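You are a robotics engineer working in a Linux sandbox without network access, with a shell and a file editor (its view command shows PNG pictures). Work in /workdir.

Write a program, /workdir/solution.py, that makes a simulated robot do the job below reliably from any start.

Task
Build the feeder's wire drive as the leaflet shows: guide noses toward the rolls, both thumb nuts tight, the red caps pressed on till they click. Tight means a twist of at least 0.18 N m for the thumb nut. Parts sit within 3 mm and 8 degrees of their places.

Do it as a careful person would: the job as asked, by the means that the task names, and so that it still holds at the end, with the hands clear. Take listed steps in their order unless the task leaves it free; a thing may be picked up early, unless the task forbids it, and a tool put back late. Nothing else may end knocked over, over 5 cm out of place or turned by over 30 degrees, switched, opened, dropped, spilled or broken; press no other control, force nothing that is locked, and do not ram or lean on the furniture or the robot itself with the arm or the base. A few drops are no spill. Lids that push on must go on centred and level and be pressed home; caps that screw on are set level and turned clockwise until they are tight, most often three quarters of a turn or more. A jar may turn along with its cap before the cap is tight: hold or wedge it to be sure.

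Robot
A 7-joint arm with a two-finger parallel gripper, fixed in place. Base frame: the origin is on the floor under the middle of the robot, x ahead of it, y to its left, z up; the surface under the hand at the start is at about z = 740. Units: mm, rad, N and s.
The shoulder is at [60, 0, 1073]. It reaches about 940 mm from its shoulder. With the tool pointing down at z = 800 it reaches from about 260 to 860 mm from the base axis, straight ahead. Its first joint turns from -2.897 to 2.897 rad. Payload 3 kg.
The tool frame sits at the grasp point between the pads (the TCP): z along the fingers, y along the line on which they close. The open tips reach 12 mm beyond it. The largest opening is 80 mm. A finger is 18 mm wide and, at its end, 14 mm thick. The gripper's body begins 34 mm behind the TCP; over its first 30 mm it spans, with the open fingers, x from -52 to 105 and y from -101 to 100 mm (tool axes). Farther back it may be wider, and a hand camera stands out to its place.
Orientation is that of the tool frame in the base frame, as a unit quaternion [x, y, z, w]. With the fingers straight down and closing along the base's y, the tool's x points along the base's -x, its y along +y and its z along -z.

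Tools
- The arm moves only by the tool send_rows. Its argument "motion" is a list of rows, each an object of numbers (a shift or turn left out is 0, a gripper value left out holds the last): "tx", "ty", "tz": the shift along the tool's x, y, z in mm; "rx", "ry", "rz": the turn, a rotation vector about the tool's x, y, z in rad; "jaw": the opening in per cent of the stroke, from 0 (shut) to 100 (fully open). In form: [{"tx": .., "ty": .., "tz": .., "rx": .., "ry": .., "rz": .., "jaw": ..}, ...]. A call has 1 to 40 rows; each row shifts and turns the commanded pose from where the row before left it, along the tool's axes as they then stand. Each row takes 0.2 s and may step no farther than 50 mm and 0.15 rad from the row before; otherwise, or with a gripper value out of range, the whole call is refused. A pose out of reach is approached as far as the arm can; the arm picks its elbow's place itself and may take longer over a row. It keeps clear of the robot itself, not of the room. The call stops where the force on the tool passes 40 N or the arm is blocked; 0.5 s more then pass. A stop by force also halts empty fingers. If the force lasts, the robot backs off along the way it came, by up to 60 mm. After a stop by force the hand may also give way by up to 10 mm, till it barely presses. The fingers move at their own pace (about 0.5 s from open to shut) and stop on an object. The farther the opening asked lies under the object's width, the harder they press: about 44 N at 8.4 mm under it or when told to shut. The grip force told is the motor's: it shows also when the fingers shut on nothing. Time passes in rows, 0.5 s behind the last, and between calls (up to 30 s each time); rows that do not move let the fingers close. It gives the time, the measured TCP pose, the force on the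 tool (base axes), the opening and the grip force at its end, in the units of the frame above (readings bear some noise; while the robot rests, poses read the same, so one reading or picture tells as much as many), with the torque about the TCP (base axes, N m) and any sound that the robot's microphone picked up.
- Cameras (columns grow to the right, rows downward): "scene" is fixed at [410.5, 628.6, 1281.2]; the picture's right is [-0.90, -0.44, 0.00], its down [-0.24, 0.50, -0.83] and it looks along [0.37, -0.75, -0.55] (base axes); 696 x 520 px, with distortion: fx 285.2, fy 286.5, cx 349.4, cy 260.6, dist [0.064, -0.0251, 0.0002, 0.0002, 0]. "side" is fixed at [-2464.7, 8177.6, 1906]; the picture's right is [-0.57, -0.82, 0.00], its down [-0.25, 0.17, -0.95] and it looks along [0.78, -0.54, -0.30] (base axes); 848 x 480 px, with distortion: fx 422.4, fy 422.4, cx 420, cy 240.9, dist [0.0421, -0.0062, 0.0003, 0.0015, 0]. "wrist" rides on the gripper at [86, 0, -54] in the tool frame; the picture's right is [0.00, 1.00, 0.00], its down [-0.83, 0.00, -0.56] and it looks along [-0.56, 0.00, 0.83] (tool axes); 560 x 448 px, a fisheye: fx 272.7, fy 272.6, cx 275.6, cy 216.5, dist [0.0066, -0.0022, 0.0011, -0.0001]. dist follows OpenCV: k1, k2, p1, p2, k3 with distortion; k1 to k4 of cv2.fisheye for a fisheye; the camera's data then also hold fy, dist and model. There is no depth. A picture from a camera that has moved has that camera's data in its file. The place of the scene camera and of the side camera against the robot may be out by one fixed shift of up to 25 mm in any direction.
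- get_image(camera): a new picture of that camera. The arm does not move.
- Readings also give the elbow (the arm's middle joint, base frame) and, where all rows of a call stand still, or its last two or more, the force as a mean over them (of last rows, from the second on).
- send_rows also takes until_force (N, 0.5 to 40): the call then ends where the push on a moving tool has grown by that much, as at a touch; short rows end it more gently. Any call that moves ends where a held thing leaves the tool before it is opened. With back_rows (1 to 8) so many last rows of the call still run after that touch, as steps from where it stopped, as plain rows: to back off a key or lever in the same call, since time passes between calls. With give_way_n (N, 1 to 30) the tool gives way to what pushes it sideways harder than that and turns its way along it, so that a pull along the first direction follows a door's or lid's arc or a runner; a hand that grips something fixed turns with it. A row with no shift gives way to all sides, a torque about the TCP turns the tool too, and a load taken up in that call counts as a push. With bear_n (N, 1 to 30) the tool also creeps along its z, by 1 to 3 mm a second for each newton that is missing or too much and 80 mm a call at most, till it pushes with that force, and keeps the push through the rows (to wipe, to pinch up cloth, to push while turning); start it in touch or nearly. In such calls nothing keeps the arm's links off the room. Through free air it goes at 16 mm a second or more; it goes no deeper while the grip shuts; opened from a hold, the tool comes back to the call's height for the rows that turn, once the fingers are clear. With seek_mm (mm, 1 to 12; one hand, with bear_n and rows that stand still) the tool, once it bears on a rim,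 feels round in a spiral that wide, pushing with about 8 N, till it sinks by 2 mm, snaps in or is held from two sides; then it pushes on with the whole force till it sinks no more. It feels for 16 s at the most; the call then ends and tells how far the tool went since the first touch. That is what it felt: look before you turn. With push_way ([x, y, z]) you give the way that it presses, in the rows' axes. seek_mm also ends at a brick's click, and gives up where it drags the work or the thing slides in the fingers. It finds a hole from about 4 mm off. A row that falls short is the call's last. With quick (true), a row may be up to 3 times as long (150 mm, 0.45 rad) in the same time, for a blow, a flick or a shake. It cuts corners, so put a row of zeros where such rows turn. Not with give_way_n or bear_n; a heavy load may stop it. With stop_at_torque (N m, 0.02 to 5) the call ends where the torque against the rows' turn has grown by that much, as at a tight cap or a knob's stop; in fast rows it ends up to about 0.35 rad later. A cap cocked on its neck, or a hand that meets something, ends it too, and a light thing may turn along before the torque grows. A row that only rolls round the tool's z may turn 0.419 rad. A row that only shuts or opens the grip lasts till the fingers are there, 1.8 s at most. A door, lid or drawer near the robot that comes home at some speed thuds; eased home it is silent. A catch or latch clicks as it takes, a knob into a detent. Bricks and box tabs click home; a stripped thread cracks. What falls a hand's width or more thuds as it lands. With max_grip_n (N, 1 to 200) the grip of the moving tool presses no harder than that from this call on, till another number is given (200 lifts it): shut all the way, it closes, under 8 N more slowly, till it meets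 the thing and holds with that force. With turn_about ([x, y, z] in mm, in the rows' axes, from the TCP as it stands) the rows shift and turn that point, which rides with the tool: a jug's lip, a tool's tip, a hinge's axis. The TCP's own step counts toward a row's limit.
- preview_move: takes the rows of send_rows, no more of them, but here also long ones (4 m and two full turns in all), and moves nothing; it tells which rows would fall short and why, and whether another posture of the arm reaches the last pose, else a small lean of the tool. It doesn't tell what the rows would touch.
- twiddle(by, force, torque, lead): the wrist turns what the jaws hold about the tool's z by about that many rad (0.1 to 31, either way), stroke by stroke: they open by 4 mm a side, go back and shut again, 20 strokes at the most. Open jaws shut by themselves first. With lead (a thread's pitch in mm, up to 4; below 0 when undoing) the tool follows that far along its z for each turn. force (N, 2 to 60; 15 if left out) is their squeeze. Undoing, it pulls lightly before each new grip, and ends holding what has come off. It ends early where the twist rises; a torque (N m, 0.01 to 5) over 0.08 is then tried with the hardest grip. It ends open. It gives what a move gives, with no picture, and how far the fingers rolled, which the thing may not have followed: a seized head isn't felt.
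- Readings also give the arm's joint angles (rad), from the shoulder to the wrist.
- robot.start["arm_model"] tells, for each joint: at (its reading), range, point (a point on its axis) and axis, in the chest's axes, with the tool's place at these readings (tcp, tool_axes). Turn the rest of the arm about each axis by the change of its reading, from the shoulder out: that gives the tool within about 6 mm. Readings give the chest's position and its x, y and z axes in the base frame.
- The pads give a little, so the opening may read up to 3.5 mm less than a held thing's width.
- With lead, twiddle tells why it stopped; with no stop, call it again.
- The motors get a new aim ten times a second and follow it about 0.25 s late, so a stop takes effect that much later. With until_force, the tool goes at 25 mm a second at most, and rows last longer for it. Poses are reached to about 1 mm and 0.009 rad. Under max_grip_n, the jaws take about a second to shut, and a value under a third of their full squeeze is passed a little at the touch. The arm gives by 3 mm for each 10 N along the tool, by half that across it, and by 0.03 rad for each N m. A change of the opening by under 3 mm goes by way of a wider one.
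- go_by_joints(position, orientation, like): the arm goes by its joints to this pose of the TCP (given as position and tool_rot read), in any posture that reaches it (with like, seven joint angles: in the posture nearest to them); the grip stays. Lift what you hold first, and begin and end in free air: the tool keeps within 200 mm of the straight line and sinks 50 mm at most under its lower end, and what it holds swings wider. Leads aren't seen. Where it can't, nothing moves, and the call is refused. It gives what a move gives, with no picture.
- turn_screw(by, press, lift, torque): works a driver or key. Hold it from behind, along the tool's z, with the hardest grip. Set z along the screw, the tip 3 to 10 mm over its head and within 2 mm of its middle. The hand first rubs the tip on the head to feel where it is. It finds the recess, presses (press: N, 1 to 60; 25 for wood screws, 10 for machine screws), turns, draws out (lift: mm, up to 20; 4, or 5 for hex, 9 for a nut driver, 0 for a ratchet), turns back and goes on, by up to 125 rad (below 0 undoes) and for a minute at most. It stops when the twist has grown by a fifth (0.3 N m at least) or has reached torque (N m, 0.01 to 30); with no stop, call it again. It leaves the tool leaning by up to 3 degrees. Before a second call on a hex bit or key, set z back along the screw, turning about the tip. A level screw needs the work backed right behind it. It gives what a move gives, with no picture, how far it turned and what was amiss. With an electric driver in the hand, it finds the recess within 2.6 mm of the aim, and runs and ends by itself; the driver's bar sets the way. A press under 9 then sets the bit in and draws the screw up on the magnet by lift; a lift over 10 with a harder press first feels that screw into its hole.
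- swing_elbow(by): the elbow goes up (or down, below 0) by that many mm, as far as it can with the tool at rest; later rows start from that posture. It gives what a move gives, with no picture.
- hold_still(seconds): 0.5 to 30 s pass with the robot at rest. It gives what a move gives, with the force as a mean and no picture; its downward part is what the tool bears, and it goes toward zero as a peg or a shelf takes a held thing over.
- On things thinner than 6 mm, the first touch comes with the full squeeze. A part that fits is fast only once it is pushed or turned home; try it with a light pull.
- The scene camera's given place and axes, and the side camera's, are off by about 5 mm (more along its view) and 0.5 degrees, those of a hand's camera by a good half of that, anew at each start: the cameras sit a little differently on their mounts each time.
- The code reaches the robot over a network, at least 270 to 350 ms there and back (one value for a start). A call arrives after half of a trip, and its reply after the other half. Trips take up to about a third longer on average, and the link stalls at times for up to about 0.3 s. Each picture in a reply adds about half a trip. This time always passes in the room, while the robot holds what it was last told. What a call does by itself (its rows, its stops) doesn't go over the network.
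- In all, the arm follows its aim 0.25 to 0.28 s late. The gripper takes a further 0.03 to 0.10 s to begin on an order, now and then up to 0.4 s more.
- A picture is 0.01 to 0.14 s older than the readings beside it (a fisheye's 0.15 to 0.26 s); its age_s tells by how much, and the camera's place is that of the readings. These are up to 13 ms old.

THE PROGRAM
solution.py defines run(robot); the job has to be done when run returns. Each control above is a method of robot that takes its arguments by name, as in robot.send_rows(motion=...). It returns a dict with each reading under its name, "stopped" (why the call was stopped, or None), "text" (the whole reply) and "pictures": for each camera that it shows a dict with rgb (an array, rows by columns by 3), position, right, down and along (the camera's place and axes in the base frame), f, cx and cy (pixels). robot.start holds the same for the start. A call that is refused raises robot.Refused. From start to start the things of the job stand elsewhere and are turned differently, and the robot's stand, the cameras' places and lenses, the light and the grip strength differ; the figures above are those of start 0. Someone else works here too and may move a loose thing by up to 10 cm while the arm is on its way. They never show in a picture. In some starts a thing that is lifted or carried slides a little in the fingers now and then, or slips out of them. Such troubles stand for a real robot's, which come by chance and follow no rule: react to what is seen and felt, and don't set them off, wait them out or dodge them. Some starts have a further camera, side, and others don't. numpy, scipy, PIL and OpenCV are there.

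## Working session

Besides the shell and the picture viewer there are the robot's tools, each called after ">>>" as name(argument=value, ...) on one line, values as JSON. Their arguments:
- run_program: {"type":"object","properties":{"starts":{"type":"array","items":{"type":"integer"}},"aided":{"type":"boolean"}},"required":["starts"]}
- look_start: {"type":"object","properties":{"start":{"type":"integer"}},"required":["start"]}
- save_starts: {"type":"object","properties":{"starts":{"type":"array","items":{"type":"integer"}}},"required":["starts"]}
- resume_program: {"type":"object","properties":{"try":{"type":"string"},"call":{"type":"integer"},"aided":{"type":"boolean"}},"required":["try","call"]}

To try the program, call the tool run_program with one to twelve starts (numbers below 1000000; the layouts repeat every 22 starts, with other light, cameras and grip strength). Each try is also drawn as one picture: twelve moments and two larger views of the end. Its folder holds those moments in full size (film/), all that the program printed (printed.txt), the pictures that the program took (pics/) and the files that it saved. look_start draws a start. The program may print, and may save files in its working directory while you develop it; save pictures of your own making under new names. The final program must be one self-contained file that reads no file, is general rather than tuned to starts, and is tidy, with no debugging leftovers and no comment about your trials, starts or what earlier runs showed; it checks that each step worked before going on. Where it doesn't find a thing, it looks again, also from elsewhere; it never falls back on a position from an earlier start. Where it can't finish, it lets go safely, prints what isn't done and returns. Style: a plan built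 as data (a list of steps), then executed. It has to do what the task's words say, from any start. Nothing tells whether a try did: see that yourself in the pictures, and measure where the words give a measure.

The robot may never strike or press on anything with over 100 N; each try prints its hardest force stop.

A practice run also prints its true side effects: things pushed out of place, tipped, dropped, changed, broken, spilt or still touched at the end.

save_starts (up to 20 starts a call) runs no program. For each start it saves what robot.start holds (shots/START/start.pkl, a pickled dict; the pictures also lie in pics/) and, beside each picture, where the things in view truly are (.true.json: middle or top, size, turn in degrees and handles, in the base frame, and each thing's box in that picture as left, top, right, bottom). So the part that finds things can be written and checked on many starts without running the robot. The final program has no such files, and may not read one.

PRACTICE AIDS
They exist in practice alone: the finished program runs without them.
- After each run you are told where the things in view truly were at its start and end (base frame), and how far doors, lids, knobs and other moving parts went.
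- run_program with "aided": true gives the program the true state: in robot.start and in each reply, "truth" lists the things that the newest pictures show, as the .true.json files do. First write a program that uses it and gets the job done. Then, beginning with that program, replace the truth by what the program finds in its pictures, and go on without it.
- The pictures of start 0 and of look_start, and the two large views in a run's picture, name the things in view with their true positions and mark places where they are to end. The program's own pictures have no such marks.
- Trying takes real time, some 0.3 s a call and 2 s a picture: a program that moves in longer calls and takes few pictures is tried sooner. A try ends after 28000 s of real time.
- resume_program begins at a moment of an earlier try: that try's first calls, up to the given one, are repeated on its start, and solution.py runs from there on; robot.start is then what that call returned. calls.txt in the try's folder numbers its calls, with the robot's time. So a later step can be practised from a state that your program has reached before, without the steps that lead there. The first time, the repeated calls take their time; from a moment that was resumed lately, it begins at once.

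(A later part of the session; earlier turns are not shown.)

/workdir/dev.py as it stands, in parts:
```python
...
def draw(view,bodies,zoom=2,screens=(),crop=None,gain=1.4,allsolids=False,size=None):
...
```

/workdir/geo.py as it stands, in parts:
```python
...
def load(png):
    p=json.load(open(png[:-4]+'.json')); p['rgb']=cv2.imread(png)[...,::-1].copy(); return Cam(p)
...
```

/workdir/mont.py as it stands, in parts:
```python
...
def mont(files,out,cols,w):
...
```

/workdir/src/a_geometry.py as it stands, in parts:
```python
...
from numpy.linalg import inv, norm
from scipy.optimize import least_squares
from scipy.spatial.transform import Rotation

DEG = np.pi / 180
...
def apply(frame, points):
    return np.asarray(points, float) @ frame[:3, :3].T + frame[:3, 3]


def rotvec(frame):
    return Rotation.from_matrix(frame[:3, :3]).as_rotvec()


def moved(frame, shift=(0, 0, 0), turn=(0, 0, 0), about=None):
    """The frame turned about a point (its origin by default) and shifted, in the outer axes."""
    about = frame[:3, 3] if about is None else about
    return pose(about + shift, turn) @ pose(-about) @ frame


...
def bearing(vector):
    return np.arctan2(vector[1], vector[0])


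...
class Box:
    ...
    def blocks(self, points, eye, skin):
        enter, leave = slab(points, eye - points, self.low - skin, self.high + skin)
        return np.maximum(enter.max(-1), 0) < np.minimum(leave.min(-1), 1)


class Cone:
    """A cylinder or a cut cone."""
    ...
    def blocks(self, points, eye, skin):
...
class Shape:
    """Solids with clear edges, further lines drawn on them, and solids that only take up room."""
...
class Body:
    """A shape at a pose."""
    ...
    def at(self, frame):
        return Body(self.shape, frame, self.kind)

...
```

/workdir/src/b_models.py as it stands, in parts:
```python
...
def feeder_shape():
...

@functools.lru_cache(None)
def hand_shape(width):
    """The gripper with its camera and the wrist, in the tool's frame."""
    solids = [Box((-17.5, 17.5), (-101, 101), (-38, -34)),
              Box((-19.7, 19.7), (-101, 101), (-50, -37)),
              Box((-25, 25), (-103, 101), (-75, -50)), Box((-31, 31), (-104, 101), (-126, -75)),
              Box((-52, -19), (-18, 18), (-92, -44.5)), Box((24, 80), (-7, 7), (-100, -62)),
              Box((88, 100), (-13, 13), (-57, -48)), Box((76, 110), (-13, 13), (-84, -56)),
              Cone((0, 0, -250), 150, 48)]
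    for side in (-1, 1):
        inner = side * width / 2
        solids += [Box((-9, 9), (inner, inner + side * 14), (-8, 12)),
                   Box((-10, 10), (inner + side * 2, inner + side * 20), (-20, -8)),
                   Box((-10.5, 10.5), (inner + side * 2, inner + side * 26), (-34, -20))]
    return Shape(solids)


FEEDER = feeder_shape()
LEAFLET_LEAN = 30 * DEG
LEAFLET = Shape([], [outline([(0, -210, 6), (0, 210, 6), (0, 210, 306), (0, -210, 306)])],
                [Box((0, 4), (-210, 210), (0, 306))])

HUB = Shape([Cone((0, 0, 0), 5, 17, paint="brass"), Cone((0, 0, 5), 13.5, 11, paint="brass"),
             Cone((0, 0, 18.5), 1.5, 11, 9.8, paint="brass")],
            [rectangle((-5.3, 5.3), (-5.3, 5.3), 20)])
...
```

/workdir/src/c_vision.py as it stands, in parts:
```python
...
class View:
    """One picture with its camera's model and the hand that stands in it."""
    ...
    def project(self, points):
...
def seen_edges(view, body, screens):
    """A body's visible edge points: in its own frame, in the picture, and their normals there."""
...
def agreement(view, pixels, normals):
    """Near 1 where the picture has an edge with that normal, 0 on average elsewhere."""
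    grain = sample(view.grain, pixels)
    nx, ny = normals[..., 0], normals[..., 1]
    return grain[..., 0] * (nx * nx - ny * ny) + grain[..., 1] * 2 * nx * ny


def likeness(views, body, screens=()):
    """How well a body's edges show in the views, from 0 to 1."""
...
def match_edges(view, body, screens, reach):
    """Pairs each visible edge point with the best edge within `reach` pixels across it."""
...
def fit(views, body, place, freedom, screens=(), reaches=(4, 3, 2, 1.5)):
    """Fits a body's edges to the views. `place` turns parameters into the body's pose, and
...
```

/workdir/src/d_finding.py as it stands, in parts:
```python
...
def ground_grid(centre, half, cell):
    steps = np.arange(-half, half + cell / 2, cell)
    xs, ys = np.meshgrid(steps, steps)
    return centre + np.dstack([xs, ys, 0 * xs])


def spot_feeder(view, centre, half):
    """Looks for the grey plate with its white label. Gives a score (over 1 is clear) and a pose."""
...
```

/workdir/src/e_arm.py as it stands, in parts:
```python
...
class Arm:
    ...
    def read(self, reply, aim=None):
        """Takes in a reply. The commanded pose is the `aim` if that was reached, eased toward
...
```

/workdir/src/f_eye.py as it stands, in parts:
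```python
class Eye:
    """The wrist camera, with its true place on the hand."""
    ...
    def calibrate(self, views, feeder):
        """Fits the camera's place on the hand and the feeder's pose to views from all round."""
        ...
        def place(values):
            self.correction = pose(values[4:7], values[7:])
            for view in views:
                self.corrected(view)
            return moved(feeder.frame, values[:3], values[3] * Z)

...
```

```bash
cd /workdir && cat src/c_vision.py src/d_finding.py
```

```text
# ------------------------------------------------------------------------------------ vision

class View:
    """One picture with its camera's model and the hand that stands in it."""

    def __init__(self, picture, tool=None, width=80):
        self.rgb = np.ascontiguousarray(picture["rgb"]).astype(np.float32)
        axes = np.array([picture["right"], picture["down"], picture["along"]], float).T
        self.told = pose(picture["position"], Rotation.from_matrix(axes).as_rotvec())
        self.frame, self.tool, self.width = self.told, tool, width
        self.focal = np.array([picture["f"], picture.get("fy", picture["f"])], float)
        self.centre = np.array([picture["cx"], picture["cy"]], float)
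        self.lens = np.array(picture.get("dist", np.zeros(5)), float)
        self.fisheye = picture.get("model") == "fisheye"
        self.tone = cv2.GaussianBlur((self.rgb + 12) ** 0.6 * 9, (0, 0), 0.6)
        across, down = (cv2.Scharr(self.tone, -1, dx, 1 - dx) / 32 for dx in (1, 0))
        power = (across ** 2 + down ** 2).mean(-1) + 16
        self.grain = np.dstack([(across ** 2 - down ** 2).mean(-1) / power,
                                (2 * across * down).mean(-1) / power])

    @property
    def eye(self):
        return self.frame[:3, 3]

    def project(self, points):
        local = (points - self.eye) @ self.frame[:3, :3]
        off_axis = norm(local[..., :2], axis=-1) + 1e-9
        angle = np.arctan2(off_axis, local[..., 2])
        if self.fisheye:
            spread = angle * np.polyval([*self.lens[3::-1], 1], angle ** 2)
        else:
            slope = np.tan(np.minimum(angle, 1.05))
            spread = slope * np.polyval([*self.lens[[4, 1, 0]], 1], slope ** 2)
        return self.centre + self.focal * local[..., :2] * (spread / off_axis)[..., None]

    def covers(self, points):
        """Which points fall into the picture."""
        pixels = self.project(points)
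        inside = ((pixels > 3) & (pixels < np.array(self.rgb.shape[1::-1]) - 4)).all(-1)
        return inside & (unit(points - self.eye) @ self.frame[:3, 2] > np.cos(1.05))

    def sees(self, points, screens=()):
        """Which points fall into the picture with neither the hand nor a screen before them."""
        seen = self.covers(points)
        if self.tool is not None:
            seen &= ~Body(hand_shape(round(self.width)), self.tool).blocks(points, self.eye, 0.5)
        for body in screens:
            seen &= ~body.blocks(points, self.eye)
        return seen


def sample(image, pixels):
    flat = pixels.reshape(len(pixels), -1, 2).astype(np.float32)
    values = cv2.remap(image, flat, None, cv2.INTER_LINEAR, borderMode=cv2.BORDER_REPLICATE)
    return values.reshape(pixels.shape[:-1] + image.shape[2:])


def seen_edges(view, body, screens):
    """A body's visible edge points: in its own frame, in the picture, and their normals there."""
    edges = body.shape.edges(apply(inv(body.frame), view.eye))
    edges = edges[view.sees(apply(body.frame, edges[:, :3]), screens)]
    placed = carried(body.frame, edges)
    pixels = view.project(placed[:, :3])
    along = unit(view.project(placed[:, :3] + 0.1 * placed[:, 3:]) - pixels)
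    return edges[:, :3], pixels, along[:, ::-1] * (1, -1)


def agreement(view, pixels, normals):
    """Near 1 where the picture has an edge with that normal, 0 on average elsewhere."""
    grain = sample(view.grain, pixels)
    nx, ny = normals[..., 0], normals[..., 1]
    return grain[..., 0] * (nx * nx - ny * ny) + grain[..., 1] * 2 * nx * ny


def likeness(views, body, screens=()):
    """How well a body's edges show in the views, from 0 to 1."""
    scores = []
    for view in views:
        _, pixels, normals = seen_edges(view, body, screens)
        if len(pixels):
            scores.extend(agreement(view, pixels, normals))
    return np.sum(scores) / (len(scores) + 5)


def match_edges(view, body, screens, reach):
    """Pairs each visible edge point with the best edge within `reach` pixels across it."""
    points, pixels, normals = seen_edges(view, body, screens)
    if not len(points):
        return points, pixels, normals, np.zeros(0)
    offsets = np.arange(-reach - 1, reach + 1.1, 0.5)
    line = pixels[:, None] + offsets[:, None] * normals[:, None]
    along = (normals[:, ::-1] * (-1, 1))[:, None]
    profile = np.mean([sample(view.tone, line + step * along) for step in (-1, 0, 1)], 0)
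    slope = norm(profile[:, 2:] - profile[:, :-2], axis=-1)
    before, here, after = slope[:, :-2], slope[:, 1:-1], slope[:, 2:]
    offsets = offsets[2:-2]
    merit = (here >= before) * (here > after) * here ** 2 / (here ** 2 + 100)
    best = np.arange(len(points)), (merit * np.exp(-(offsets / reach) ** 2)).argmax(1)
    fine = 0.25 * (after - before)[best] / ((2 * here - before - after)[best] + 1e-6)
    found = offsets[best[1]] + np.clip(fine, -0.25, 0.25)
    targets = pixels + found[:, None] * normals
    weights = np.sqrt(merit[best] * np.clip(agreement(view, targets, normals), 0, 1))
    return points, targets, normals, weights


def fit(views, body, place, freedom, screens=(), reaches=(4, 3, 2, 1.5)):
    """Fits a body's edges to the views. `place` turns parameters into the body's pose, and
    `freedom` tells by how much each of them is expected to differ from 0."""
    freedom = np.array(freedom, float)
    values = np.zeros(len(freedom))

    def misfit(values, matches):
        frame = place(values * freedom)
        errors = [((view.project(apply(frame, points)) - targets) * normals).sum(1) * weights
                  for view, (points, targets, normals, weights) in zip(views, matches)]
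        return np.concatenate(errors + [0.3 * values])

    for reach in reaches:
        placed = body.at(place(values * freedom))
        matches = [match_edges(view, placed, screens, reach) for view in views]
        values = least_squares(misfit, values, loss="cauchy", f_scale=reach / 3, max_nfev=8,
                               args=(matches,)).x
    return body.at(place(values * freedom))


# ------------------------------------------------------------------------------ finding things

def ground_grid(centre, half, cell):
    steps = np.arange(-half, half + cell / 2, cell)
    xs, ys = np.meshgrid(steps, steps)
    return centre + np.dstack([xs, ys, 0 * xs])


def spot_feeder(view, centre, half):
    """Looks for the grey plate with its white label. Gives a score (over 1 is clear) and a pose."""
    grid = ground_grid(centre, half, 4.0)
    colour = sample(view.rgb, view.project(grid)) * view.covers(grid)[..., None]
    red, blue, light = colour[..., 0], colour[..., 2], colour.mean(-1)
    grey = ((blue > 0.86 * red) & (blue < 1.5 * red) & (light > 25)).astype(np.float32)
    patch, found = ground_grid(np.zeros(3), 176, 4.0), []

    def contrast(image, inner, outer):
        return cv2.filter2D(image, -1, inner / inner.sum() - outer / outer.sum())

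    for yaw in np.arange(-180, 180, 4) * DEG:
        x, y = patch @ heading(yaw), abs(patch @ heading(yaw + np.pi / 2))
        beyond, off_label = np.maximum(abs(x) - 62, y - 111), np.maximum(abs(x + 55) - 6, y - 50)
        plate = contrast(grey, beyond < -2, (beyond > 4) & (beyond < 24))
        label = contrast(np.log(light + 10), off_label < 0,
                         (off_label > 4) & (x < -35) & (beyond < -1))
        score = plate + 0.6 * np.clip(label, -0.5, 0.5)
        best = np.unravel_index(score.argmax(), score.shape)
        found.append((score[best], pose(grid[best], yaw * Z)))
    return max(found, key=lambda entry: entry[0])
```

```bash
cd /workdir && cat src/e_arm.py src/f_eye.py tmp/survey.py dev.py mont.py build.sh
```

```text
# --------------------------------------------------------------------------------------- arm

DOWN = spin(np.pi * Y)
STROKE = 80.0


class Trouble(Exception):
    """A step did not go as planned."""


def downward(position, yaw, pitch=0.0):
    """A tool pose with the fingers down and the camera behind them; pitch swings them ahead."""
    return pose(position, yaw * Z) @ spin(-pitch * Y) @ DOWN


def lean_of(tool):
    return swing(-Z, tool[:3, 2])


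def yaw_of(tool):
    return bearing(-(spin(-lean_of(tool)) @ tool)[:3, 0])


def between(first, second, share):
    step = inv(first) @ second
    return first @ pose(share * step[:3, 3], share * rotvec(step))


class Chain:
    """The arm's kinematics."""

    def __init__(self, start):
        model = start["arm_model"]
        chest = pose(start["chest position"])
        self.rest, self.limits = np.array(model["at"]), np.array(model["range"])
        self.points, self.axes = apply(chest, model["point"]), unit(np.array(model["axis"]))
        turn = Rotation.from_matrix(np.array(model["tool_axes"]).T).as_rotvec()
        self.tool = chest @ pose(model["tcp"], turn)
        self.shoulder, elbow, wrist = self.points[[1, 3, 5]]
        self.span = norm(elbow - self.shoulder) + norm(wrist - elbow)
        wrist = apply(inv(self.tool), wrist)
        self.wrist_back, self.wrist_aside = -wrist[2], norm(wrist[:2])

    def forward(self, joints):
        """The tool's pose, and each joint's axis and a point on it."""
        frame, axes, points = np.eye(4), [], []
        for axis, point, angle in zip(self.axes, self.points, joints - self.rest):
            axes.append(frame[:3, :3] @ axis)
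            points.append(apply(frame, point))
            joint = spin(angle * axis)
            joint[:3, 3] = point - joint[:3, :3] @ point
            frame = frame @ joint
        return frame @ self.tool, np.array(axes), np.array(points)

    def spare_reach(self, tool):
        x, y, z = apply(inv(tool), self.shoulder)
        return self.span - np.hypot(z + self.wrist_back, np.hypot(x, y) - self.wrist_aside)

    def azimuth(self, point):
        return bearing(point - self.shoulder)

    def twist(self, tool):
        """The tool's yaw against the arm's direction, counted within the wrist's range."""
        middle = -self.limits[6].mean()
        return middle + wrap(yaw_of(tool) - self.azimuth(tool[:3, 3]) - middle)

    def posture(self, tool, spare=4.0):
        """Joint angles with the elbow up, clear of the joints' ends and of a straight wrist."""
        if self.spare_reach(tool) < spare:
            return None
        joints = np.array([self.azimuth(tool[:3, 3]), 0.6, 0, 1.7, 0, 0.9, -self.twist(tool)])
        ease = np.array([1, 1, 0.3, 1, 1, 1, 1])
        for _ in range(25):
            now, axes, points = self.forward(joints)
            error = np.r_[(tool - now)[:3, 3] / 300, rotvec(tool @ inv(now))]
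            if norm(error) < 1e-3:
                room = np.minimum(joints - self.limits[:, 0], self.limits[:, 1] - joints)
                easy = room.min() > 0.08 and joints[5] > 0.2 and abs(joints[4]) < 1.4
                return joints if easy else None
            rates = np.hstack([np.cross(axes, now[:3, 3] - points) / 300, axes]).T * ease
            step = ease * (rates.T @ np.linalg.solve(rates @ rates.T + 1e-4 * np.eye(6), error))
            joints = joints + step / max(1, abs(step).max() / 0.4)
        return None


class Arm:
    """Moves the tool through poses and keeps track of what was commanded and read."""

    def __init__(self, robot):
        self.robot, self.chain = robot, Chain(robot.start)
        self.jaw = STROKE
        self.read(robot.start)

    def read(self, reply, aim=None):
        """Takes in a reply. The commanded pose is the `aim` if that was reached, eased toward
        the readings, and the measured pose otherwise."""
        self.text, self.stopped = reply["text"], reply["stopped"]
        self.tool = pose(reply["position"], Rotation.from_quat(reply["tool_rot"]).as_rotvec())
        self.width, self.joints = reply["gripper_width"], np.array(reply["joint angles"])
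        self.force = np.array(reply.get("mean force", reply["force"]), float)
        self.torque = np.array(reply["wrist_torque"], float)
        self.arrived = (aim is not None and not self.stopped and "out of reach" not in self.text
                        and np.all(np.array(apart(aim, self.tool)) < (4, 0.03)))
        self.aim = between(aim, self.tool, 0.3) if self.arrived else self.tool

    def rows(self, poses, step, turn):
        rows, last = [], self.aim
        for target in poses:
            distance, angle = apart(last, target)
            count, first = int(max(distance / step, angle / turn)) + 1, last
            for index in range(count):
                here = between(first, target, (index + 1) / count)
                change = inv(last) @ here
                values = np.r_[change[:3, 3], rotvec(change)].tolist()
                rows.append((dict(zip(("tx", "ty", "tz", "rx", "ry", "rz"), values)), here))
                last = here
        return rows

    def send(self, poses, jaw=None, step=40, turn=0.14, **options):
        """Goes through the poses; tells whether the last was reached."""
        rows = self.rows(poses, step, turn)
        if jaw is not None:
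            self.jaw = float(np.clip(jaw, 0, STROKE))
            rows[0][0]["jaw"] = 100 * self.jaw / STROKE
        for first in range(0, len(rows), 40):
            motion, aims = zip(*rows[first:first + 40])
            self.read(self.robot.send_rows(motion=list(motion), **options), aims[-1])
            if not self.arrived:
                break
        return self.arrived

    def move(self, poses, **options):
        if not self.send(poses, **options):
            raise Trouble(f"the hand did not arrive ({self.stopped or 'it fell short'})")

    def rest(self, rows=2, **options):
        self.send([self.aim] * rows, **options)

    def route(self, start, end, height):
        """Poses from one to the other: up to a height, round the shoulder, and down again."""
        chain = self.chain

        def polar(tool):
            point = tool[:3, 3]
            return np.r_[norm((point - chain.shoulder)[:2]), chain.azimuth(point),
                         max(point[2], height), chain.twist(tool), lean_of(tool)]

        poses = []
        first, last = polar(start), polar(end)
        count = int((abs(last - first) / (30, 0.04, 30, 0.1, 0.1, 0.1, 0.1)).max()) + 2
        for radius, azimuth, z, twist, *lean in np.linspace(first, last, count):
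            point = chain.shoulder * (1, 1, 0) + radius * heading(azimuth) + z * Z
            tool = moved(downward(point, azimuth + twist), turn=lean)
            poses.append(moved(tool, min(0, chain.spare_reach(tool) - 4) * heading(azimuth)))
        return poses + [end]

    def straighten(self):
        """Brings the elbow back up where it has drifted. The tool must be in free air."""
        joints, aim = self.chain.posture(self.aim), self.aim
        if joints is None or abs(joints - self.joints).max() < 0.3:
            return
        try:
            self.read(self.robot.go_by_joints(
                position=aim[:3, 3].tolist(), like=joints.tolist(),
                orientation=Rotation.from_matrix(aim[:3, :3]).as_quat().tolist()), aim)
        except self.robot.Refused:
            pass


class Eye:
    """The wrist camera, with its true place on the hand."""

    def __init__(self, arm):
        self.arm = arm
        self.mount = inv(arm.tool) @ View(arm.robot.start["pictures"]["wrist"]).told
        self.offset, self.correction = np.zeros(3), np.eye(4)

    def look(self):
        picture = self.arm.robot.get_image(camera="wrist")["pictures"]["wrist"]
        return self.corrected(View(picture, self.arm.tool, self.arm.width))

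    def corrected(self, view):
        view.frame = pose(-self.offset) @ view.told @ self.correction
        return view

    def tool_in(self, view):
        """The tool's pose in a view; the picture's data tell it more finely than the readings."""
        return view.frame @ inv(self.mount @ self.correction)

    def facing(self, target, yaw, pitch, distance, lead=20 * DEG):
        """The tool pose that shows the target at a distance and at an angle off the tool's z."""
        sight = distance * np.array([-np.sin(lead), 0, np.cos(lead)])
        return downward(target, yaw, pitch) @ pose(-self.mount[:3, 3] - sight)

    def calibrate(self, views, feeder):
        """Fits the camera's place on the hand and the feeder's pose to views from all round."""
        turns = Rotation.from_matrix([(inv(view.tool) @ view.told)[:3, :3] for view in views])
        lever = np.linalg.lstsq(
            np.vstack([np.c_[view.tool[:3, :3], X, Y] for view in views]),
            np.concatenate([(view.told - view.tool)[:3, 3] for view in views]), rcond=None)[0]
        self.mount, self.offset = pose(lever[:3], turns.mean().as_rotvec()), np.r_[lever[3:], 0]

        def place(values):
            self.correction = pose(values[4:7], values[7:])
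            for view in views:
                self.corrected(view)
            return moved(feeder.frame, values[:3], values[3] * Z)

        return fit(views, feeder, place, [10, 10, 10, 0.1] + [2] * 3 + [0.004] * 3,
                   reaches=(8, 5, 3, 2, 1.5, 1.5))

import pickle
def run(robot):
    np.set_printoptions(suppress=True,precision=2)
    a=Arm(robot); eye=Eye(a); log=[]; truth={}
    def look(tag):
        r=robot.get_image(camera='wrist'); p=r['pictures']['wrist']; log.append((tag,p,a.tool,a.width,r['truth']))
        return eye.corrected(View(p,a.tool,a.width))
    def go(t,h=900): a.move(a.route(a.aim,t,h)); a.straighten()
    s,F=max([spot_feeder(View(robot.start['pictures'][c]),802*Z,1000) for c in ('scene','wrist')],key=lambda e:e[0])
    az=a.chain.azimuth(F[:3,3])
    go(eye.facing(F[:3,3],az,0,300)); v=look('first')
    s2,F=spot_feeder(v,F[:3,3],240)
    f=fit([v],Body(FEEDER,F),lambda x:moved(F,x[:3],x[3]*Z),[10,10,10,.1],reaches=(10,6,4,2)); views=[v]
    for yaw,pitch,d,lead in ((0,15,170,25),(-85,-15,190,15),(-40,0,150,35),(40,0,150,35),(85,-15,190,15),(175,0,200,35)):
        go(eye.facing(f.frame[:3,3],az+yaw*DEG,pitch*DEG,d,lead*DEG),880); views.append(look('cal'))
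    f=eye.calibrate(views,f)
    print('%.2f %.2f'%(s,s2),f.frame[:3,3],'%.2f'%(bearing(f.frame[:3,0])/DEG),'%.2f'%likeness(views,f),eye.mount[:3,3],eye.offset[:2],eye.correction[:3,3],rotvec(eye.correction)*1000)
    for da,r,pitch in ((30,540,-15),(28,760,-5),(0,760,-5),(-28,760,-5),(-30,540,-15),(0,540,-15)):
        go(downward(a.chain.shoulder*[1,1,0]+r*heading(az+da*DEG)+1000*Z,az+da*DEG,pitch*DEG)); look('survey')
    pickle.dump((log,f.frame,eye.mount,eye.offset,eye.correction,{k:v for k,v in robot.start.items() if k!='pictures'}),open('log.pkl','wb'))
import glob,pickle,json,time
for _f in sorted(glob.glob('/workdir/src/[a-y]_*.py')): exec(compile(open(_f).read(),_f,'exec'))
from mont import mont
np.set_printoptions(suppress=True,linewidth=200,precision=2)
def loadpic(png):
    p=json.load(open(png[:-4]+'.json')); p['rgb']=cv2.imread(png)[...,::-1].copy(); return p
def reppose(rep): return pose(rep['position'],Rotation.from_quat(rep['tool_rot']).as_rotvec())
def draw(view,bodies,zoom=2,screens=(),crop=None,gain=1.4,allsolids=False,size=None):
    im=np.uint8(255*(view.rgb[...,::-1]/255)**(1/gain)); o=np.zeros(2)
    if crop is not None:
        c=view.project(np.array(crop[0],float)); r=crop[1]*view.focal[0]/norm(crop[0]-view.eye); zoom=(size or 300)/2/r; o=c-r
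        im=cv2.warpAffine(im,np.array([[zoom,0,-o[0]*zoom],[0,zoom,-o[1]*zoom]]),(size or 300,size or 300),flags=cv2.INTER_CUBIC)
    else: im=cv2.warpAffine(im,np.array([[zoom,0,0.],[0,zoom,0]]),(int(im.shape[1]*zoom),int(im.shape[0]*zoom)),flags=cv2.INTER_CUBIC)
    for b in bodies:
        if allsolids: b=Body(Shape(b.shape.solids,b.shape.marks),b.frame)
        for p in seen_edges(view,b,screens)[1]: cv2.circle(im,np.int32((p-o)*zoom*16),12,(255,255,0),-1,cv2.LINE_AA,4)
    return im
import cv2,numpy as np,sys
def mont(files,out,cols,w):
    ims=[]
    for f in files:
        im=cv2.imread(f) if isinstance(f,str) else f
        ims.append(im)
    h=int(w*ims[0].shape[0]/ims[0].shape[1])
    ims=[cv2.resize(i,(w,h),interpolation=cv2.INTER_AREA if w<i.shape[1] else cv2.INTER_CUBIC) for i in ims]
    while len(ims)%cols: ims.append(np.zeros_like(ims[0]))
    cv2.imwrite(out,np.vstack([np.hstack(ims[i:i+cols]) for i in range(0,len(ims),cols)]))
if __name__=='__main__':
    mont(sys.argv[4:],sys.argv[1],int(sys.argv[2]),int(sys.argv[3]))
#!/bin/bash
# usage: build.sh [extra files appended]
cd /workdir; cat src/[a-y]_*.py "$@" > solution.py; python3 -m py_compile solution.py
```

```bash
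cd /workdir && ls runs runs/009_start4 runs/009_start3 && cat runs/009_start3/printed.txt | tail -30 && cat runs/009_start3/calls.txt | cut -c1-300 | tail -12; python3 -c "
import json
for t in json.load(open('shots/4/pics/000_scene.true.json')): print(t)
" 2>&1 | head -40; ls shots/4 shots/4/pics
```

```text
runs:
002_start1
004_start0
005_start0
006_start0
007_start0
008_start0
009_start1
009_start10
009_start2
009_start22
009_start3
009_start4
009_start5
009_start6
009_start7
009_start8
009_start9

runs/009_start3:
calls.txt
film
film.png
pics
printed.txt
solution.py

runs/009_start4:
calls.txt
film
film.png
log.pkl
pics
printed.txt
solution.py
1.29 1.14 [696.72  50.23 802.01] -0.01 0.61 [ 86.09   0.06 -54.07] [ 0.09 -0.8 ] [1.48 0.24 2.22] [ 0.1   1.21 -4.12]
Traceback (most recent call last):
  File "solution.py", line 697, in run
    go(downward(a.chain.shoulder*[1,1,0]+r*heading(az+da*DEG)+1000*Z,az+da*DEG,pitch*DEG)); look('survey')
    ~~^^^^^^^^^^^^^^^^^^^^^^^^^^^^^^^^^^^^^^^^^^^^^^^^^^^^^^^^^^^^^^^^^^^^^^^^^^^^^^^^^^^^
  File "solution.py", line 686, in go
    def go(t,h=900): a.move(a.route(a.aim,t,h)); a.straighten()
                     ~~~~~~^^^^^^^^^^^^^^^^^^^^
  File "solution.py", line 601, in move
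    raise Trouble(f"the hand did not arrive ({self.stopped or 'it fell short'})")
<run_path>.Trouble: the hand did not arrive (it fell short)
9 23.6 s send_rows
10 23.9 s get_image
11 26.8 s send_rows
12 27.1 s get_image
13 31.9 s send_rows
14 33.6 s go_by_joints
15 33.9 s get_image
16 42.1 s send_rows
17 42.5 s get_image
18 45.5 s send_rows
19 45.8 s get_image
20 49.8 s send_rows
time_s
things
shots/4:
pics
start.pkl

shots/4/pics:
000_scene.json
000_scene.png
000_scene.true.json
000_side.json
000_side.png
000_side.true.json
000_wrist.json
000_wrist.png
000_wrist.true.json
```

View /workdir/start0/pics/000_wrist.png

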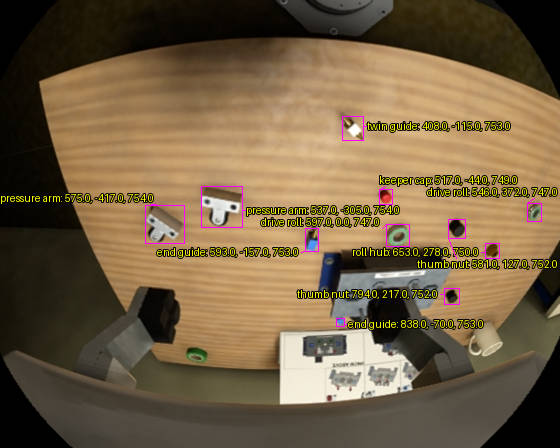

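```bash
cd /workdir && python3 - <<'E'
import re
s=open('src/c_vision.py').read()
i=s.index('def fit(')
s=s[:i]+'''def fit(views, body, place, freedom, screens=(), reaches=(4, 3, 2, 1.5)):
    """Fits a body's edges to the views. `place` turns parameters into the body's pose, and
    `freedom` tells by how much each of them is expected to differ from 0."""
    freedom = np.array(freedom, float)
    values, ones = np.zeros(len(freedom)), np.eye(len(freedom))

    def misfit(values):
        frame = place(values * freedom)
        return np.concatenate([
            ((view.project(apply(frame, points)) - targets) * normals).sum(1) * weights
            for view, (points, targets, normals, weights) in zip(views, matches)])

    for reach in reaches:
        placed = body.at(place(values * freedom))
        matches = [match_edges(view, placed, screens, reach) for view in views]
        errors = misfit(values)
        rates = np.array([misfit(values + 1e-3 * one) - errors for one in ones]) / 1e-3
        for _ in range(6):
            trust = rates / (1 + (3 * errors / reach) ** 2)
            step = -np.linalg.solve(trust @ rates.T + 0.1 * ones, trust @ errors + 0.1 * values)
            values, errors = values + step, errors + step @ rates
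    return body.at(place(values * freedom))
'''
open('src/c_vision.py','w').write(s)
s=open('src/a_geometry.py').read()
s=s.replace('from scipy.optimize import least_squares\n','')
open('src/a_geometry.py','w').write(s)
E
cat > tmp/caltest.py <<'E'
exec(open('/workdir/dev.py').read())
class FA: pass
for st in (22,1,2,4,5,7,8,9,10):
    log,F,mount,off,corr,start=pickle.load(open(f'runs/009_start{st}/log.pkl','rb'))
    eye=Eye.__new__(Eye); eye.mount=mount; eye.offset=np.zeros(3); eye.correction=np.eye(4)
    views=[View(p,t,w) for tag,p,t,w,tr in log if tag!='survey']
    tr=[t for l in log for t in l[4] if 'feeder' in t['name']][0]
    t0=time.time()
    s2,F=spot_feeder(views[0],F[:3,3]*[1,1,0]+[5,5,802],240)
    f=fit(views[:1],Body(FEEDER,F),lambda x:moved(F,x[:3],x[3]*Z),[10,10,10,.1],reaches=(10,6,4,2))
    f=eye.calibrate(views,f)
    print(st,f.frame[:3,3],'%.2f'%(bearing(f.frame[:3,0])/DEG),'%.2f'%likeness(views,f),eye.correction[:3,3],rotvec(eye.correction)*1000,'%.1fs'%(time.time()-t0))
    if st==22: print(tr)
E
python3 tmp/caltest.py; python3 -c "
import json
for t in json.load(open('/workdir/shots/4/pics/000_scene.true.json'))['things']: print(t)
"
```

```text
{'name': 'roll hub', 'centre': [568.0, 336.0, 750.0], 'size': [34.0, 34.0, 20.0], 'yaw': -32.0, 'tilt': 0, 'foot_top_z': [740.0, 760.0], 'box': [333, 420, 353, 444]}
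{'name': 'drive roll', 'centre': [728.0, -67.0, 747.0], 'size': [40.0, 40.0, 14.0], 'yaw': -161.0, 'tilt': 0, 'foot_top_z': [740.0, 754.0], 'box': [389, 266, 404, 275]}
{'name': 'pressure arm', 'centre': [636.0, -114.0, 754.0], 'size': [58.0, 53.0, 29.0], 'yaw': 51.0, 'tilt': 0, 'foot_top_z': [740.0, 769.0], 'box': [425, 268, 450, 288]}
{'name': 'roll hub', 'centre': [526.0, -29.0, 750.0], 'size': [34.0, 34.0, 20.0], 'yaw': 82.0, 'tilt': 0, 'foot_top_z': [740.0, 760.0], 'box': [451, 310, 467, 325]}
{'name': 'drive roll', 'centre': [472.0, 181.0, 747.0], 'size': [40.0, 40.0, 14.0], 'yaw': -27.0, 'tilt': 0, 'foot_top_z': [740.0, 754.0], 'box': [427, 387, 451, 413]}
{'name': 'end guide', 'centre': [793.0, -72.0, 753.0], 'size': [40.0, 14.0, 26.0], 'yaw': 1.0, 'tilt': 0, 'foot_top_z': [740.0, 766.0], 'box': [374, 257, 387, 268]}
{'name': 'pressure arm', 'centre': [537.0, -176.0, 754.0], 'size': [58.0, 53.0, 29.0], 'yaw': -48.0, 'tilt': 0, 'foot_top_z': [740.0, 769.0], 'box': [465, 270, 491, 293]}
{'name': 'twin guide', 'centre': [464.0, -232.0, 753.0], 'size': [42.0, 14.0, 26.0], 'yaw': -63.0, 'tilt': 0, 'foot_top_z': [740.0, 766.0], 'box': [511, 277, 521, 289]}
{'name': 'thumb nut', 'centre': [691.0, 315.0, 752.0], 'size': [28.0, 28.0, 24.0], 'yaw': -96.0, 'tilt': 0, 'foot_top_z': [740.0, 764.0], 'box': [296, 364, 311, 384]}
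{'name': 'keeper cap', 'centre': [792.0, 149.0, 749.0], 'size': [18.0, 18.0, 18.0], 'yaw': 58.0, 'tilt': 0, 'foot_top_z': [740.0, 758.0], 'box': [324, 298, 332, 308]}
{'name': 'thumb nut', 'centre': [780.0, 312.0, 752.0], 'size': [28.0, 28.0, 24.0], 'yaw': -58.0, 'tilt': 0, 'foot_top_z': [740.0, 764.0], 'box': [270, 338, 285, 356]}
{'name': 'keeper cap', 'centre': [473.0, 30.0, 749.0], 'size': [18.0, 18.0, 18.0], 'yaw': -175.0, 'tilt': 0, 'foot_top_z': [740.0, 758.0], 'box': [465, 340, 477, 352]}Traceback (most recent call last):
  File "/workdir/tmp/caltest.py", line 7, in <module>
    tr=[t for l in log for t in l[4] if 'feeder' in t['name']][0]
       ~~~~~~~~~~~~~~~~~~~~~~~~~~~~~~~~~~~~~~~~~~~~~~~~~~~~~~~^^^
IndexError: list index out of range
```

```bash
cd /workdir && sed -i "/tr=\[t for/d; /if st==22/d" tmp/caltest.py && python3 tmp/caltest.py
```

```text
22 [698.55   0.95 801.12] -0.17 0.34 [ 0.63 -0.46 -0.44] [-0.67 -6.9   4.73] 0.8s
1 [528.12 457.23 801.61] 44.90 0.63 [1.16 1.26 3.79] [-5.49  3.38  1.71] 0.9s
2 [492.65 493.06 802.07] 44.92 0.57 [ 2.03 -2.1   0.92] [ 3.29 10.49 -6.09] 0.8s
4 [646.24 100.95 801.28] 0.16 0.00 [-1.16  1.4  -2.74] [ 4.01  2.37 -2.4 ] 0.8s
5 [647.89   1.14 797.41] -0.18 0.44 [0. 0. 0.] [0. 0. 0.] 0.8s
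7 [649.43  -3.05 801.3 ] 0.04 0.00 [ 0.66  0.43 -1.79] [-1.68 -1.51 -3.53] 0.7s
8 [386.48 598.82 802.49] 44.99 0.59 [ 0.39 -1.15  1.82] [ 0.1   0.54 -6.76] 0.8s
9 [383.24 597.65 801.69] 44.91 0.26 [0. 0. 0.] [0. 0. 0.] 0.7s
10 [645.33  99.62 801.4 ] 2.21 0.39 [-1.    0.85  4.74] [ -2.77  14.73 -33.51] 0.8s
```

```bash
cd /workdir && cat > tmp/caltest2.py <<'E'
exec(open('/workdir/dev.py').read())
for st in (5,4):
    log,F,mount,off,corr,start=pickle.load(open(f'runs/009_start{st}/log.pkl','rb'))
    eye=Eye.__new__(Eye); eye.mount=mount; eye.offset=np.zeros(3); eye.correction=np.eye(4)
    views=[View(p,t,w) for tag,p,t,w,tr in log if tag!='survey']
    s2,F=spot_feeder(views[0],F[:3,3]*[1,1,0]+[5,5,802],240)
    f=fit(views[:1],Body(FEEDER,F),lambda x:moved(F,x[:3],x[3]*Z),[10,10,10,.1],reaches=(10,6,4,2))
    print(f.frame[:3,3],[round(likeness([v],f),2) for v in views])
    for v in views:
        m=match_edges(v,f,(),8); print(len(m[0]),m[3].mean(),np.isfinite(m[1]).all(), (inv(v.tool)@v.told)[:3,3], rotvec(inv(v.tool)@v.told))
    f=eye.calibrate(views,f)
    print(f.frame[:3,3],[round(likeness([v],f),2) for v in views],eye.offset,eye.mount[:3,3])
    mont([draw(v,[f],1) for v in views],f'tmp/cal{st}.png',4,480)
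E
python3 tmp/caltest2.py
```

```text
[647.89   1.14 797.41] [np.float64(0.56), np.float64(0.41), np.float64(0.6), np.float64(0.38), np.float64(0.48), np.float64(0.46), np.float64(0.37)]
810 0.7343689299242594 True [ 85.6  -0.3 -54.4] [-0.47 -0.47  1.52]
776 0.7294012476784241 True [ 85.43   0.31 -54.26] [-0.47 -0.47  1.52]
742 0.787539278050822 True [ 86.52   0.64 -54.19] [-0.47 -0.47  1.52]
757 0.7090725550467442 True [ 85.86   0.51 -54.1 ] [-0.47 -0.47  1.52]
760 0.7157898247546931 True [ 85.72  -0.19 -53.94] [-0.47 -0.47  1.52]
748 0.7760737348515709 True [ 86.04  -0.83 -54.14] [-0.47 -0.47  1.52]
776 0.6961714651918027 True [ 87.08  -0.34 -54.13] [-0.47 -0.47  1.52]
[647.89   1.14 797.41] [np.float64(0.53), np.float64(0.49), np.float64(0.65), np.float64(0.38), np.float64(0.44), np.float64(0.24), np.float64(0.33)] [0.72 0.19 0.  ] [ 86.31  -0.09 -54.19]
[646.7 101.9 800. ] [np.float64(0.57), np.float64(0.51), np.float64(0.41), np.float64(0.41), np.float64(0.23), np.float64(0.13), np.float64(0.2)]
803 0.7421071247825515 True [ 86.96   0.67 -54.  ] [-0.47 -0.47  1.52]
776 0.7451407265181172 True [ 86.76   0.52 -54.4 ] [-0.47 -0.47  1.52]
739 0.7173969188660335 True [ 86.77  -0.46 -53.79] [-0.47 -0.47  1.52]
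745 0.719949087352681 True [ 87.19   0.05 -53.95] [-0.47 -0.47  1.52]
748 0.6589218938595852 True [ 86.84   1.12 -53.94] [-0.47 -0.47  1.52]
747 0.6692088980380307 True [ 85.71   1.03 -54.01] [-0.47 -0.47  1.52]
776 0.6356251242055543 True [ 86.13  -0.23 -54.34] [-0.47 -0.47  1.52]
[646.24 100.95 801.28] [np.float64(0.0), np.float64(0.0), np.float64(0.0), np.float64(0.0), np.float64(0.0), np.float64(0.0), np.float64(0.0)] [-0.69  0.34  0.  ] [ 86.39   0.2  -54.05]
```

```bash
cd /workdir && cat > tmp/caltest3.py <<'E'
exec(open('/workdir/dev.py').read())
src=open('src/c_vision.py').read(); src=src[src.index('def fit('):].replace("        for _ in range(6):","        print(reach,len(errors),abs(errors).max(),abs(rates).max(1),values)\n        for _ in range(6):")
exec(src)
for st in (5,4):
    log,F,mount,off,corr,start=pickle.load(open(f'runs/009_start{st}/log.pkl','rb'))
    eye=Eye.__new__(Eye); eye.mount=mount; eye.offset=np.zeros(3); eye.correction=np.eye(4)
    views=[View(p,t,w) for tag,p,t,w,tr in log if tag!='survey']
    s2,F=spot_feeder(views[0],F[:3,3]*[1,1,0]+[5,5,802],240)
    f=fit(views[:1],Body(FEEDER,F),lambda x:moved(F,x[:3],x[3]*Z),[10,10,10,.1],reaches=(10,6,4,2))
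    f=eye.calibrate(views,f)
    print(f.frame, views[0].frame, len(seen_edges(views[0],f,())[0]), likeness(views,f))
E
python3 tmp/caltest3.py; python3 -c "import numpy; print(numpy.__version__); numpy.show_config()" | grep -i -E "^[0-9]|name|version" | head
```

```text
10 810 7.160269342422366 [9.3  9.37 4.32 7.97] [0. 0. 0. 0.]
6 810 5.208074828106136 [9.26 9.22 4.22 7.81] [-0.09 -0.09 -0.39 -0.04]
4 810 3.7879791274955035 [9.17 9.22 4.18 7.78] [-0.1  -0.11 -0.44 -0.03]
2 810 1.7678122237305152 [9.17 9.21 4.19 7.79] [-0.1  -0.1  -0.45 -0.03]
8 5362 6.933752999474423 [23.18 21.86 14.13 19.43  3.75  3.84  2.53  1.07  1.07  0.69] [0. 0. 0. 0. 0. 0. 0. 0. 0. 0.]
2.3.5
      "name": "gcc",
      "version": "14.2.1",
      "name": "cython",
      "version": "3.2.1",
      "name": "gcc",
      "version": "14.2.1",
      "name": "scipy-openblas",
      "version": "0.3.30",
      "name": "scipy-openblas",Traceback (most recent call last):
  File "/workdir/tmp/caltest3.py", line 10, in <module>
    f=eye.calibrate(views,f)
  File "/workdir/src/f_eye.py", line 41, in calibrate
    return fit(views, feeder, place, [10, 10, 10, 0.1] + [2] * 3 + [0.004] * 3,
               reaches=(8, 5, 3, 2, 1.5, 1.5))
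  File "<string>", line 18, in fit
    return umr_maximum(a, axis, None, out, keepdims, initial, where)
ValueError: zero-size array to reduction operation maximum which has no identity
numpy/__config__.py:155: UserWarning: Install `pyyaml` for better output
  warnings.warn("Install `pyyaml` for better output", stacklevel=1)
```

```bash
cd /workdir && python3 - <<'E'
s=open('src/b_models.py').read()
i=s.index('@functools.lru_cache(None)\ndef hand_shape'); j=s.index('FEEDER = feeder_shape()')
s=s[:i]+'''@functools.lru_cache(None)
def gripper_shape(width):
    """The gripper's body and fingers, in the tool's frame."""
    solids = [Box((-17.5, 17.5), (-101, 101), (-38, -34)),
              Box((-19.7, 19.7), (-101, 101), (-50, -37)),
              Box((-25, 25), (-103, 101), (-75, -50)), Box((-31, 31), (-104, 101), (-126, -75))]
    for side in (-1, 1):
        inner = side * width / 2
        solids += [Box((-9, 9), (inner, inner + side * 14), (-8, 12)),
                   Box((-10, 10), (inner + side * 2, inner + side * 20), (-20, -8)),
                   Box((-10.5, 10.5), (inner + side * 2, inner + side * 26), (-34, -20))]
    return Shape(solids)


@functools.lru_cache(None)
def hand_shape(width):
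    """The gripper with its plug, its camera and the wrist."""
    return Shape(gripper_shape(width).solids + [
        Box((-52, -19), (-18, 18), (-92, -44.5)), Box((24, 80), (-7, 7), (-100, -62)),
        Box((88, 100), (-13, 13), (-57, -48)), Box((76, 110), (-13, 13), (-84, -56)),
        Cone((0, 0, -250), 150, 48)])


'''+s[j:]
open('src/b_models.py','w').write(s)
s=open('src/c_vision.py').read()
s=s.replace('''            seen &= ~Body(hand_shape(round(self.width)), self.tool).blocks(points, self.eye, 0.5)
''','''            screens = [Body(gripper_shape(round(self.width)), self.tool), *screens]
''')
open('src/c_vision.py','w').write(s)
E
python3 tmp/caltest.py
```

```text
22 [696.92   0.06 802.18] -0.07 0.62 [-1.79 -0.09 -3.85] [-0.   -3.53 -0.04] 0.7s
1 [528.12 457.23 801.61] 44.90 0.63 [1.15 1.26 3.79] [-5.48  3.4   1.66] 0.8s
2 [492.66 493.04 802.09] 44.97 0.59 [ 1.96 -2.13  0.95] [ 3.13 10.9  -6.78] 0.8s
4 [646.54 100.07 801.77] 0.11 0.60 [-1.73  1.16 -3.93] [ 1.21  0.89 -4.25] 0.8s
5 [646.82   0.28 802.23] 0.11 0.60 [-0.9   1.21 -5.7 ] [-5.8   1.67 -6.03] 0.8s
7 [647.09  -0.14 802.31] 0.15 0.61 [ 0.82 -0.04 -4.4 ] [ 0.12  8.09 -4.19] 0.8s
8 [386.48 598.82 802.49] 44.99 0.59 [ 0.39 -1.15  1.81] [ 0.11  0.57 -6.76] 0.8s
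9 [386.69 598.64 802.53] 45.03 0.61 [-2.56  1.75 -0.29] [-1.8   3.   -1.43] 0.8s
10 [645.34  99.62 801.41] 2.19 0.39 [-0.99  0.88  4.73] [ -2.77  14.59 -33.2 ] 0.8s
```

```bash
cd /workdir && sed -i 's/for st in (5,4)/for st in (10,)/; s/    for v in views:/    print(F[:3,3],bearing(F[:3,0])\/DEG,bearing(f.frame[:3,0])\/DEG)\n    for v in []:/' tmp/caltest2.py && python3 tmp/caltest2.py
```

```text
[640.9   97.71 804.95] [np.float64(0.54), np.float64(0.41), np.float64(0.05), np.float64(0.15), np.float64(0.04), np.float64(0.03), np.float64(0.06)]
[642.68  96.77 802.  ] 0.0 0.11805468716946323
[645.34  99.62 801.41] [np.float64(0.54), np.float64(0.52), np.float64(0.39), np.float64(0.31), np.float64(0.56), np.float64(0.14), np.float64(0.24)] [-0.43 -0.7   0.  ] [ 86.27  -0.19 -54.28]
```

View /workdir/tmp/cal10.png

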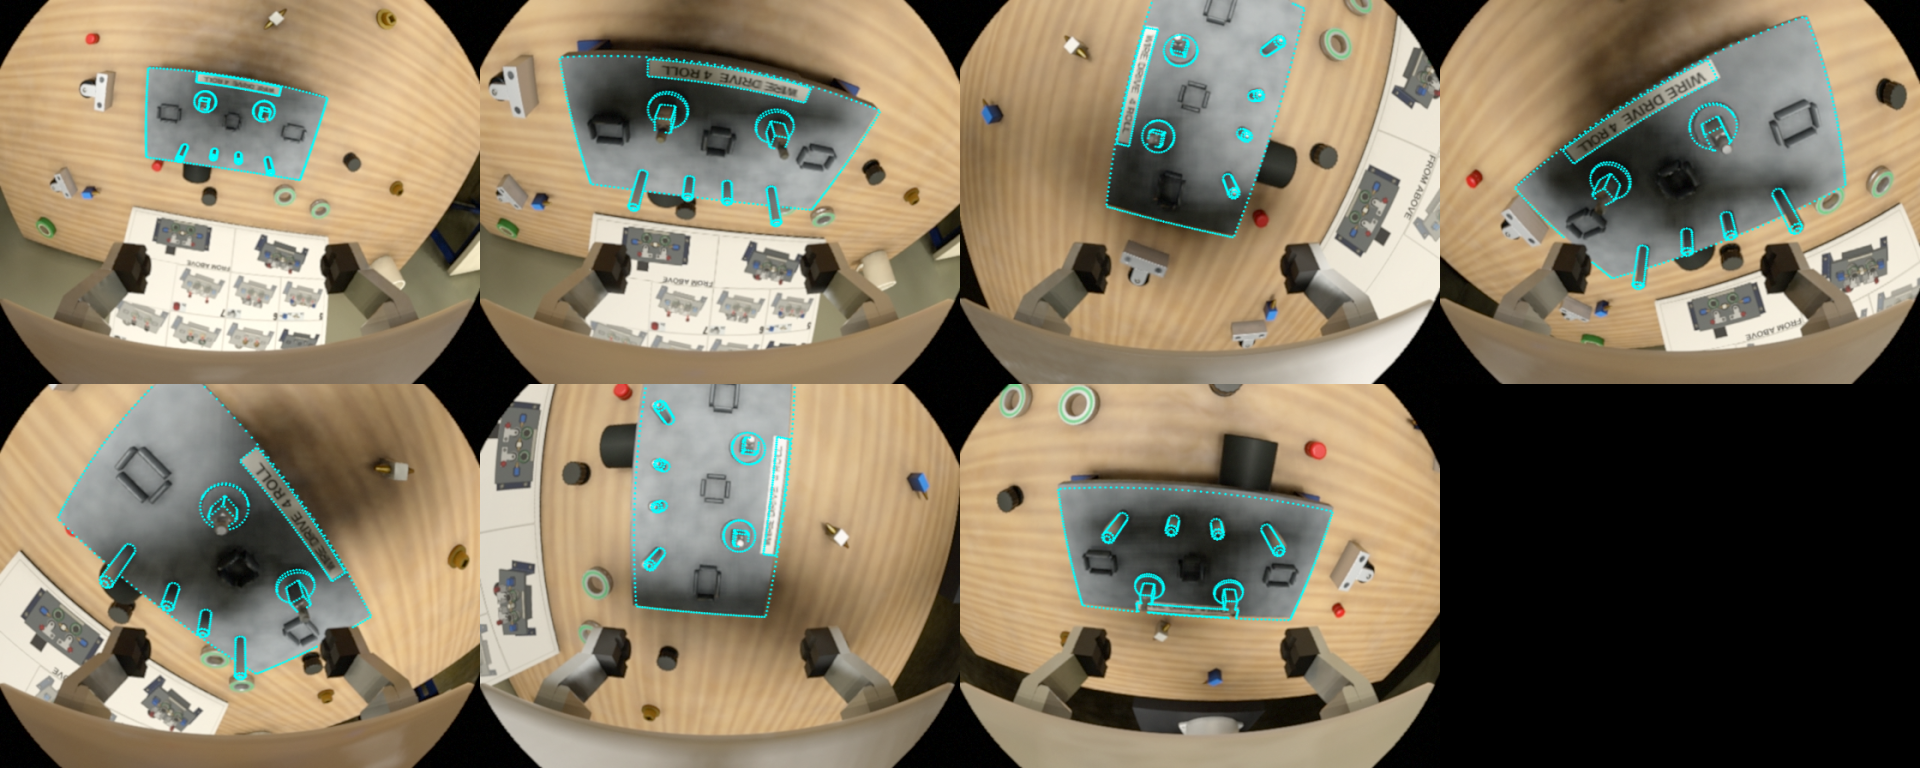

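```bash
cd /workdir && python3 - <<'E'
s=open('src/c_vision.py').read()
i=s.index('def fit(')
s=s[:i]+'''def ground_grid(centre, half, cell):
    steps = np.arange(-half, half + cell / 2, cell)
    xs, ys = np.meshgrid(steps, steps)
    return centre + np.dstack([xs, ys, 0 * xs])


def search(views, body, half, cell, yaws=(0,), screens=()):
    """Tries a body at a grid of level shifts and turns, and gives the likeliest."""
    shifts, found = ground_grid(np.zeros(3), half, cell).reshape(-1, 3), []
    for yaw in yaws:
        turned = body.at(moved(body.frame, turn=yaw * Z, about=body.middle))
        total, count = np.zeros(len(shifts)), 5
        for view in views:
            points, _, normals = seen_edges(view, turned, screens)
            if len(points):
                thin = slice(None, None, 1 + len(points) // 150)
                pixels = view.project(apply(turned.frame, points[thin]) + shifts[:, None])
                total += agreement(view, pixels, normals[thin]).sum(1)
                count += pixels.shape[1]
        found.append((total.max() / count, moved(turned.frame, shifts[total.argmax()])))
    return body.at(max(found, key=lambda entry: entry[0])[1])


def fit(views, body, place, freedom, screens=(), reaches=(4, 3, 2, 1.5), guesses=None):
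    """Fits a body's edges to the views. `place` turns parameters into the body's pose, and
    `freedom` tells by how much each of them is expected to differ from 0. `guesses` may give
    the body as it appears in each view."""
    freedom = np.array(freedom, float)
    values, ones = np.zeros(len(freedom)), np.eye(len(freedom))

    def misfit(values):
        frame = place(values * freedom)
        return np.concatenate([
            ((view.project(apply(frame, points)) - targets) * normals).sum(1) * weights
            for view, (points, targets, normals, weights) in zip(views, matches)])

    for reach in reaches:
        placed = [body.at(place(values * freedom))] * len(views)
        matches = [match_edges(view, guess, screens, reach)
                   for view, guess in zip(views, guesses or placed)]
        errors, guesses = misfit(values), None
        rates = np.array([misfit(values + 1e-3 * one) - errors for one in ones]) / 1e-3
        for _ in range(6):
            trust = rates / (1 + (3 * errors / reach) ** 2)
            step = -np.linalg.solve(trust @ rates.T + 0.1 * ones, trust @ errors + 0.1 * values)
            values, errors = values + step, errors + step @ rates
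    return body.at(place(values * freedom))


def adjust(views, body, freedom, screens=(), reaches=(4, 3, 2, 1.5), axes=np.eye(4)):
    """Fits a body that may shift along and turn about the axes of a frame."""
    def place(values):
        return moved(body.frame, *(values.reshape(2, 3) @ axes[:3, :3].T), about=body.middle)

    return fit(views, body, place, freedom, screens, reaches)
'''
open('src/c_vision.py','w').write(s)
s=open('src/d_finding.py').read()
i=s.index('def ground_grid'); j=s.index('def spot_feeder')
open('src/d_finding.py','w').write(s[:i]+s[j:])
s=open('src/f_eye.py').read()
i=s.index('        return fit(views, feeder, place')
s=s[:i]+'''        guesses = [search([view], feeder, 16, 1) for view in views]
        guesses = [adjust([view], guess, (5, 5, 5, 0, 0, 0.03))
                   for view, guess in zip(views, guesses)]
        return fit(views, feeder, place, (10, 10, 10, 0.1, 2, 2, 4, 0.006, 0.006, 0.006),
                   reaches=(6, 3, 2, 1.5, 1.5), guesses=guesses)
'''
open('src/f_eye.py','w').write(s)
E
python3 tmp/caltest.py
```

```text
22 [696.92   0.06 802.18] -0.07 0.62 [-1.79 -0.09 -3.86] [ 0.01 -3.51 -0.06] 1.1s
1 [528.12 457.23 801.61] 44.90 0.63 [1.15 1.25 3.8 ] [-5.48  3.42  1.68] 1.1s
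2 [492.66 493.04 802.08] 44.97 0.59 [ 1.96 -2.13  0.95] [ 3.14 10.93 -6.81] 1.2s
4 [646.54 100.07 801.77] 0.12 0.60 [-1.73  1.16 -3.93] [ 1.22  0.91 -4.27] 1.3s
5 [646.82   0.28 802.24] 0.10 0.60 [-0.9   1.21 -5.7 ] [-5.81  1.68 -6.02] 1.2s
7 [647.08  -0.14 802.32] 0.15 0.61 [ 0.81 -0.04 -4.41] [ 0.13  8.16 -4.24] 1.2s
8 [386.48 598.82 802.49] 44.99 0.59 [ 0.39 -1.14  1.82] [ 0.14  0.57 -6.79] 1.2s
9 [386.69 598.64 802.53] 45.03 0.61 [-2.56  1.74 -0.29] [-1.83  3.   -1.44] 1.1s
10 [646.86 100.28 801.73] -0.01 0.60 [0.8  3.02 4.91] [-0.49 -0.48  0.51] 1.2s
```

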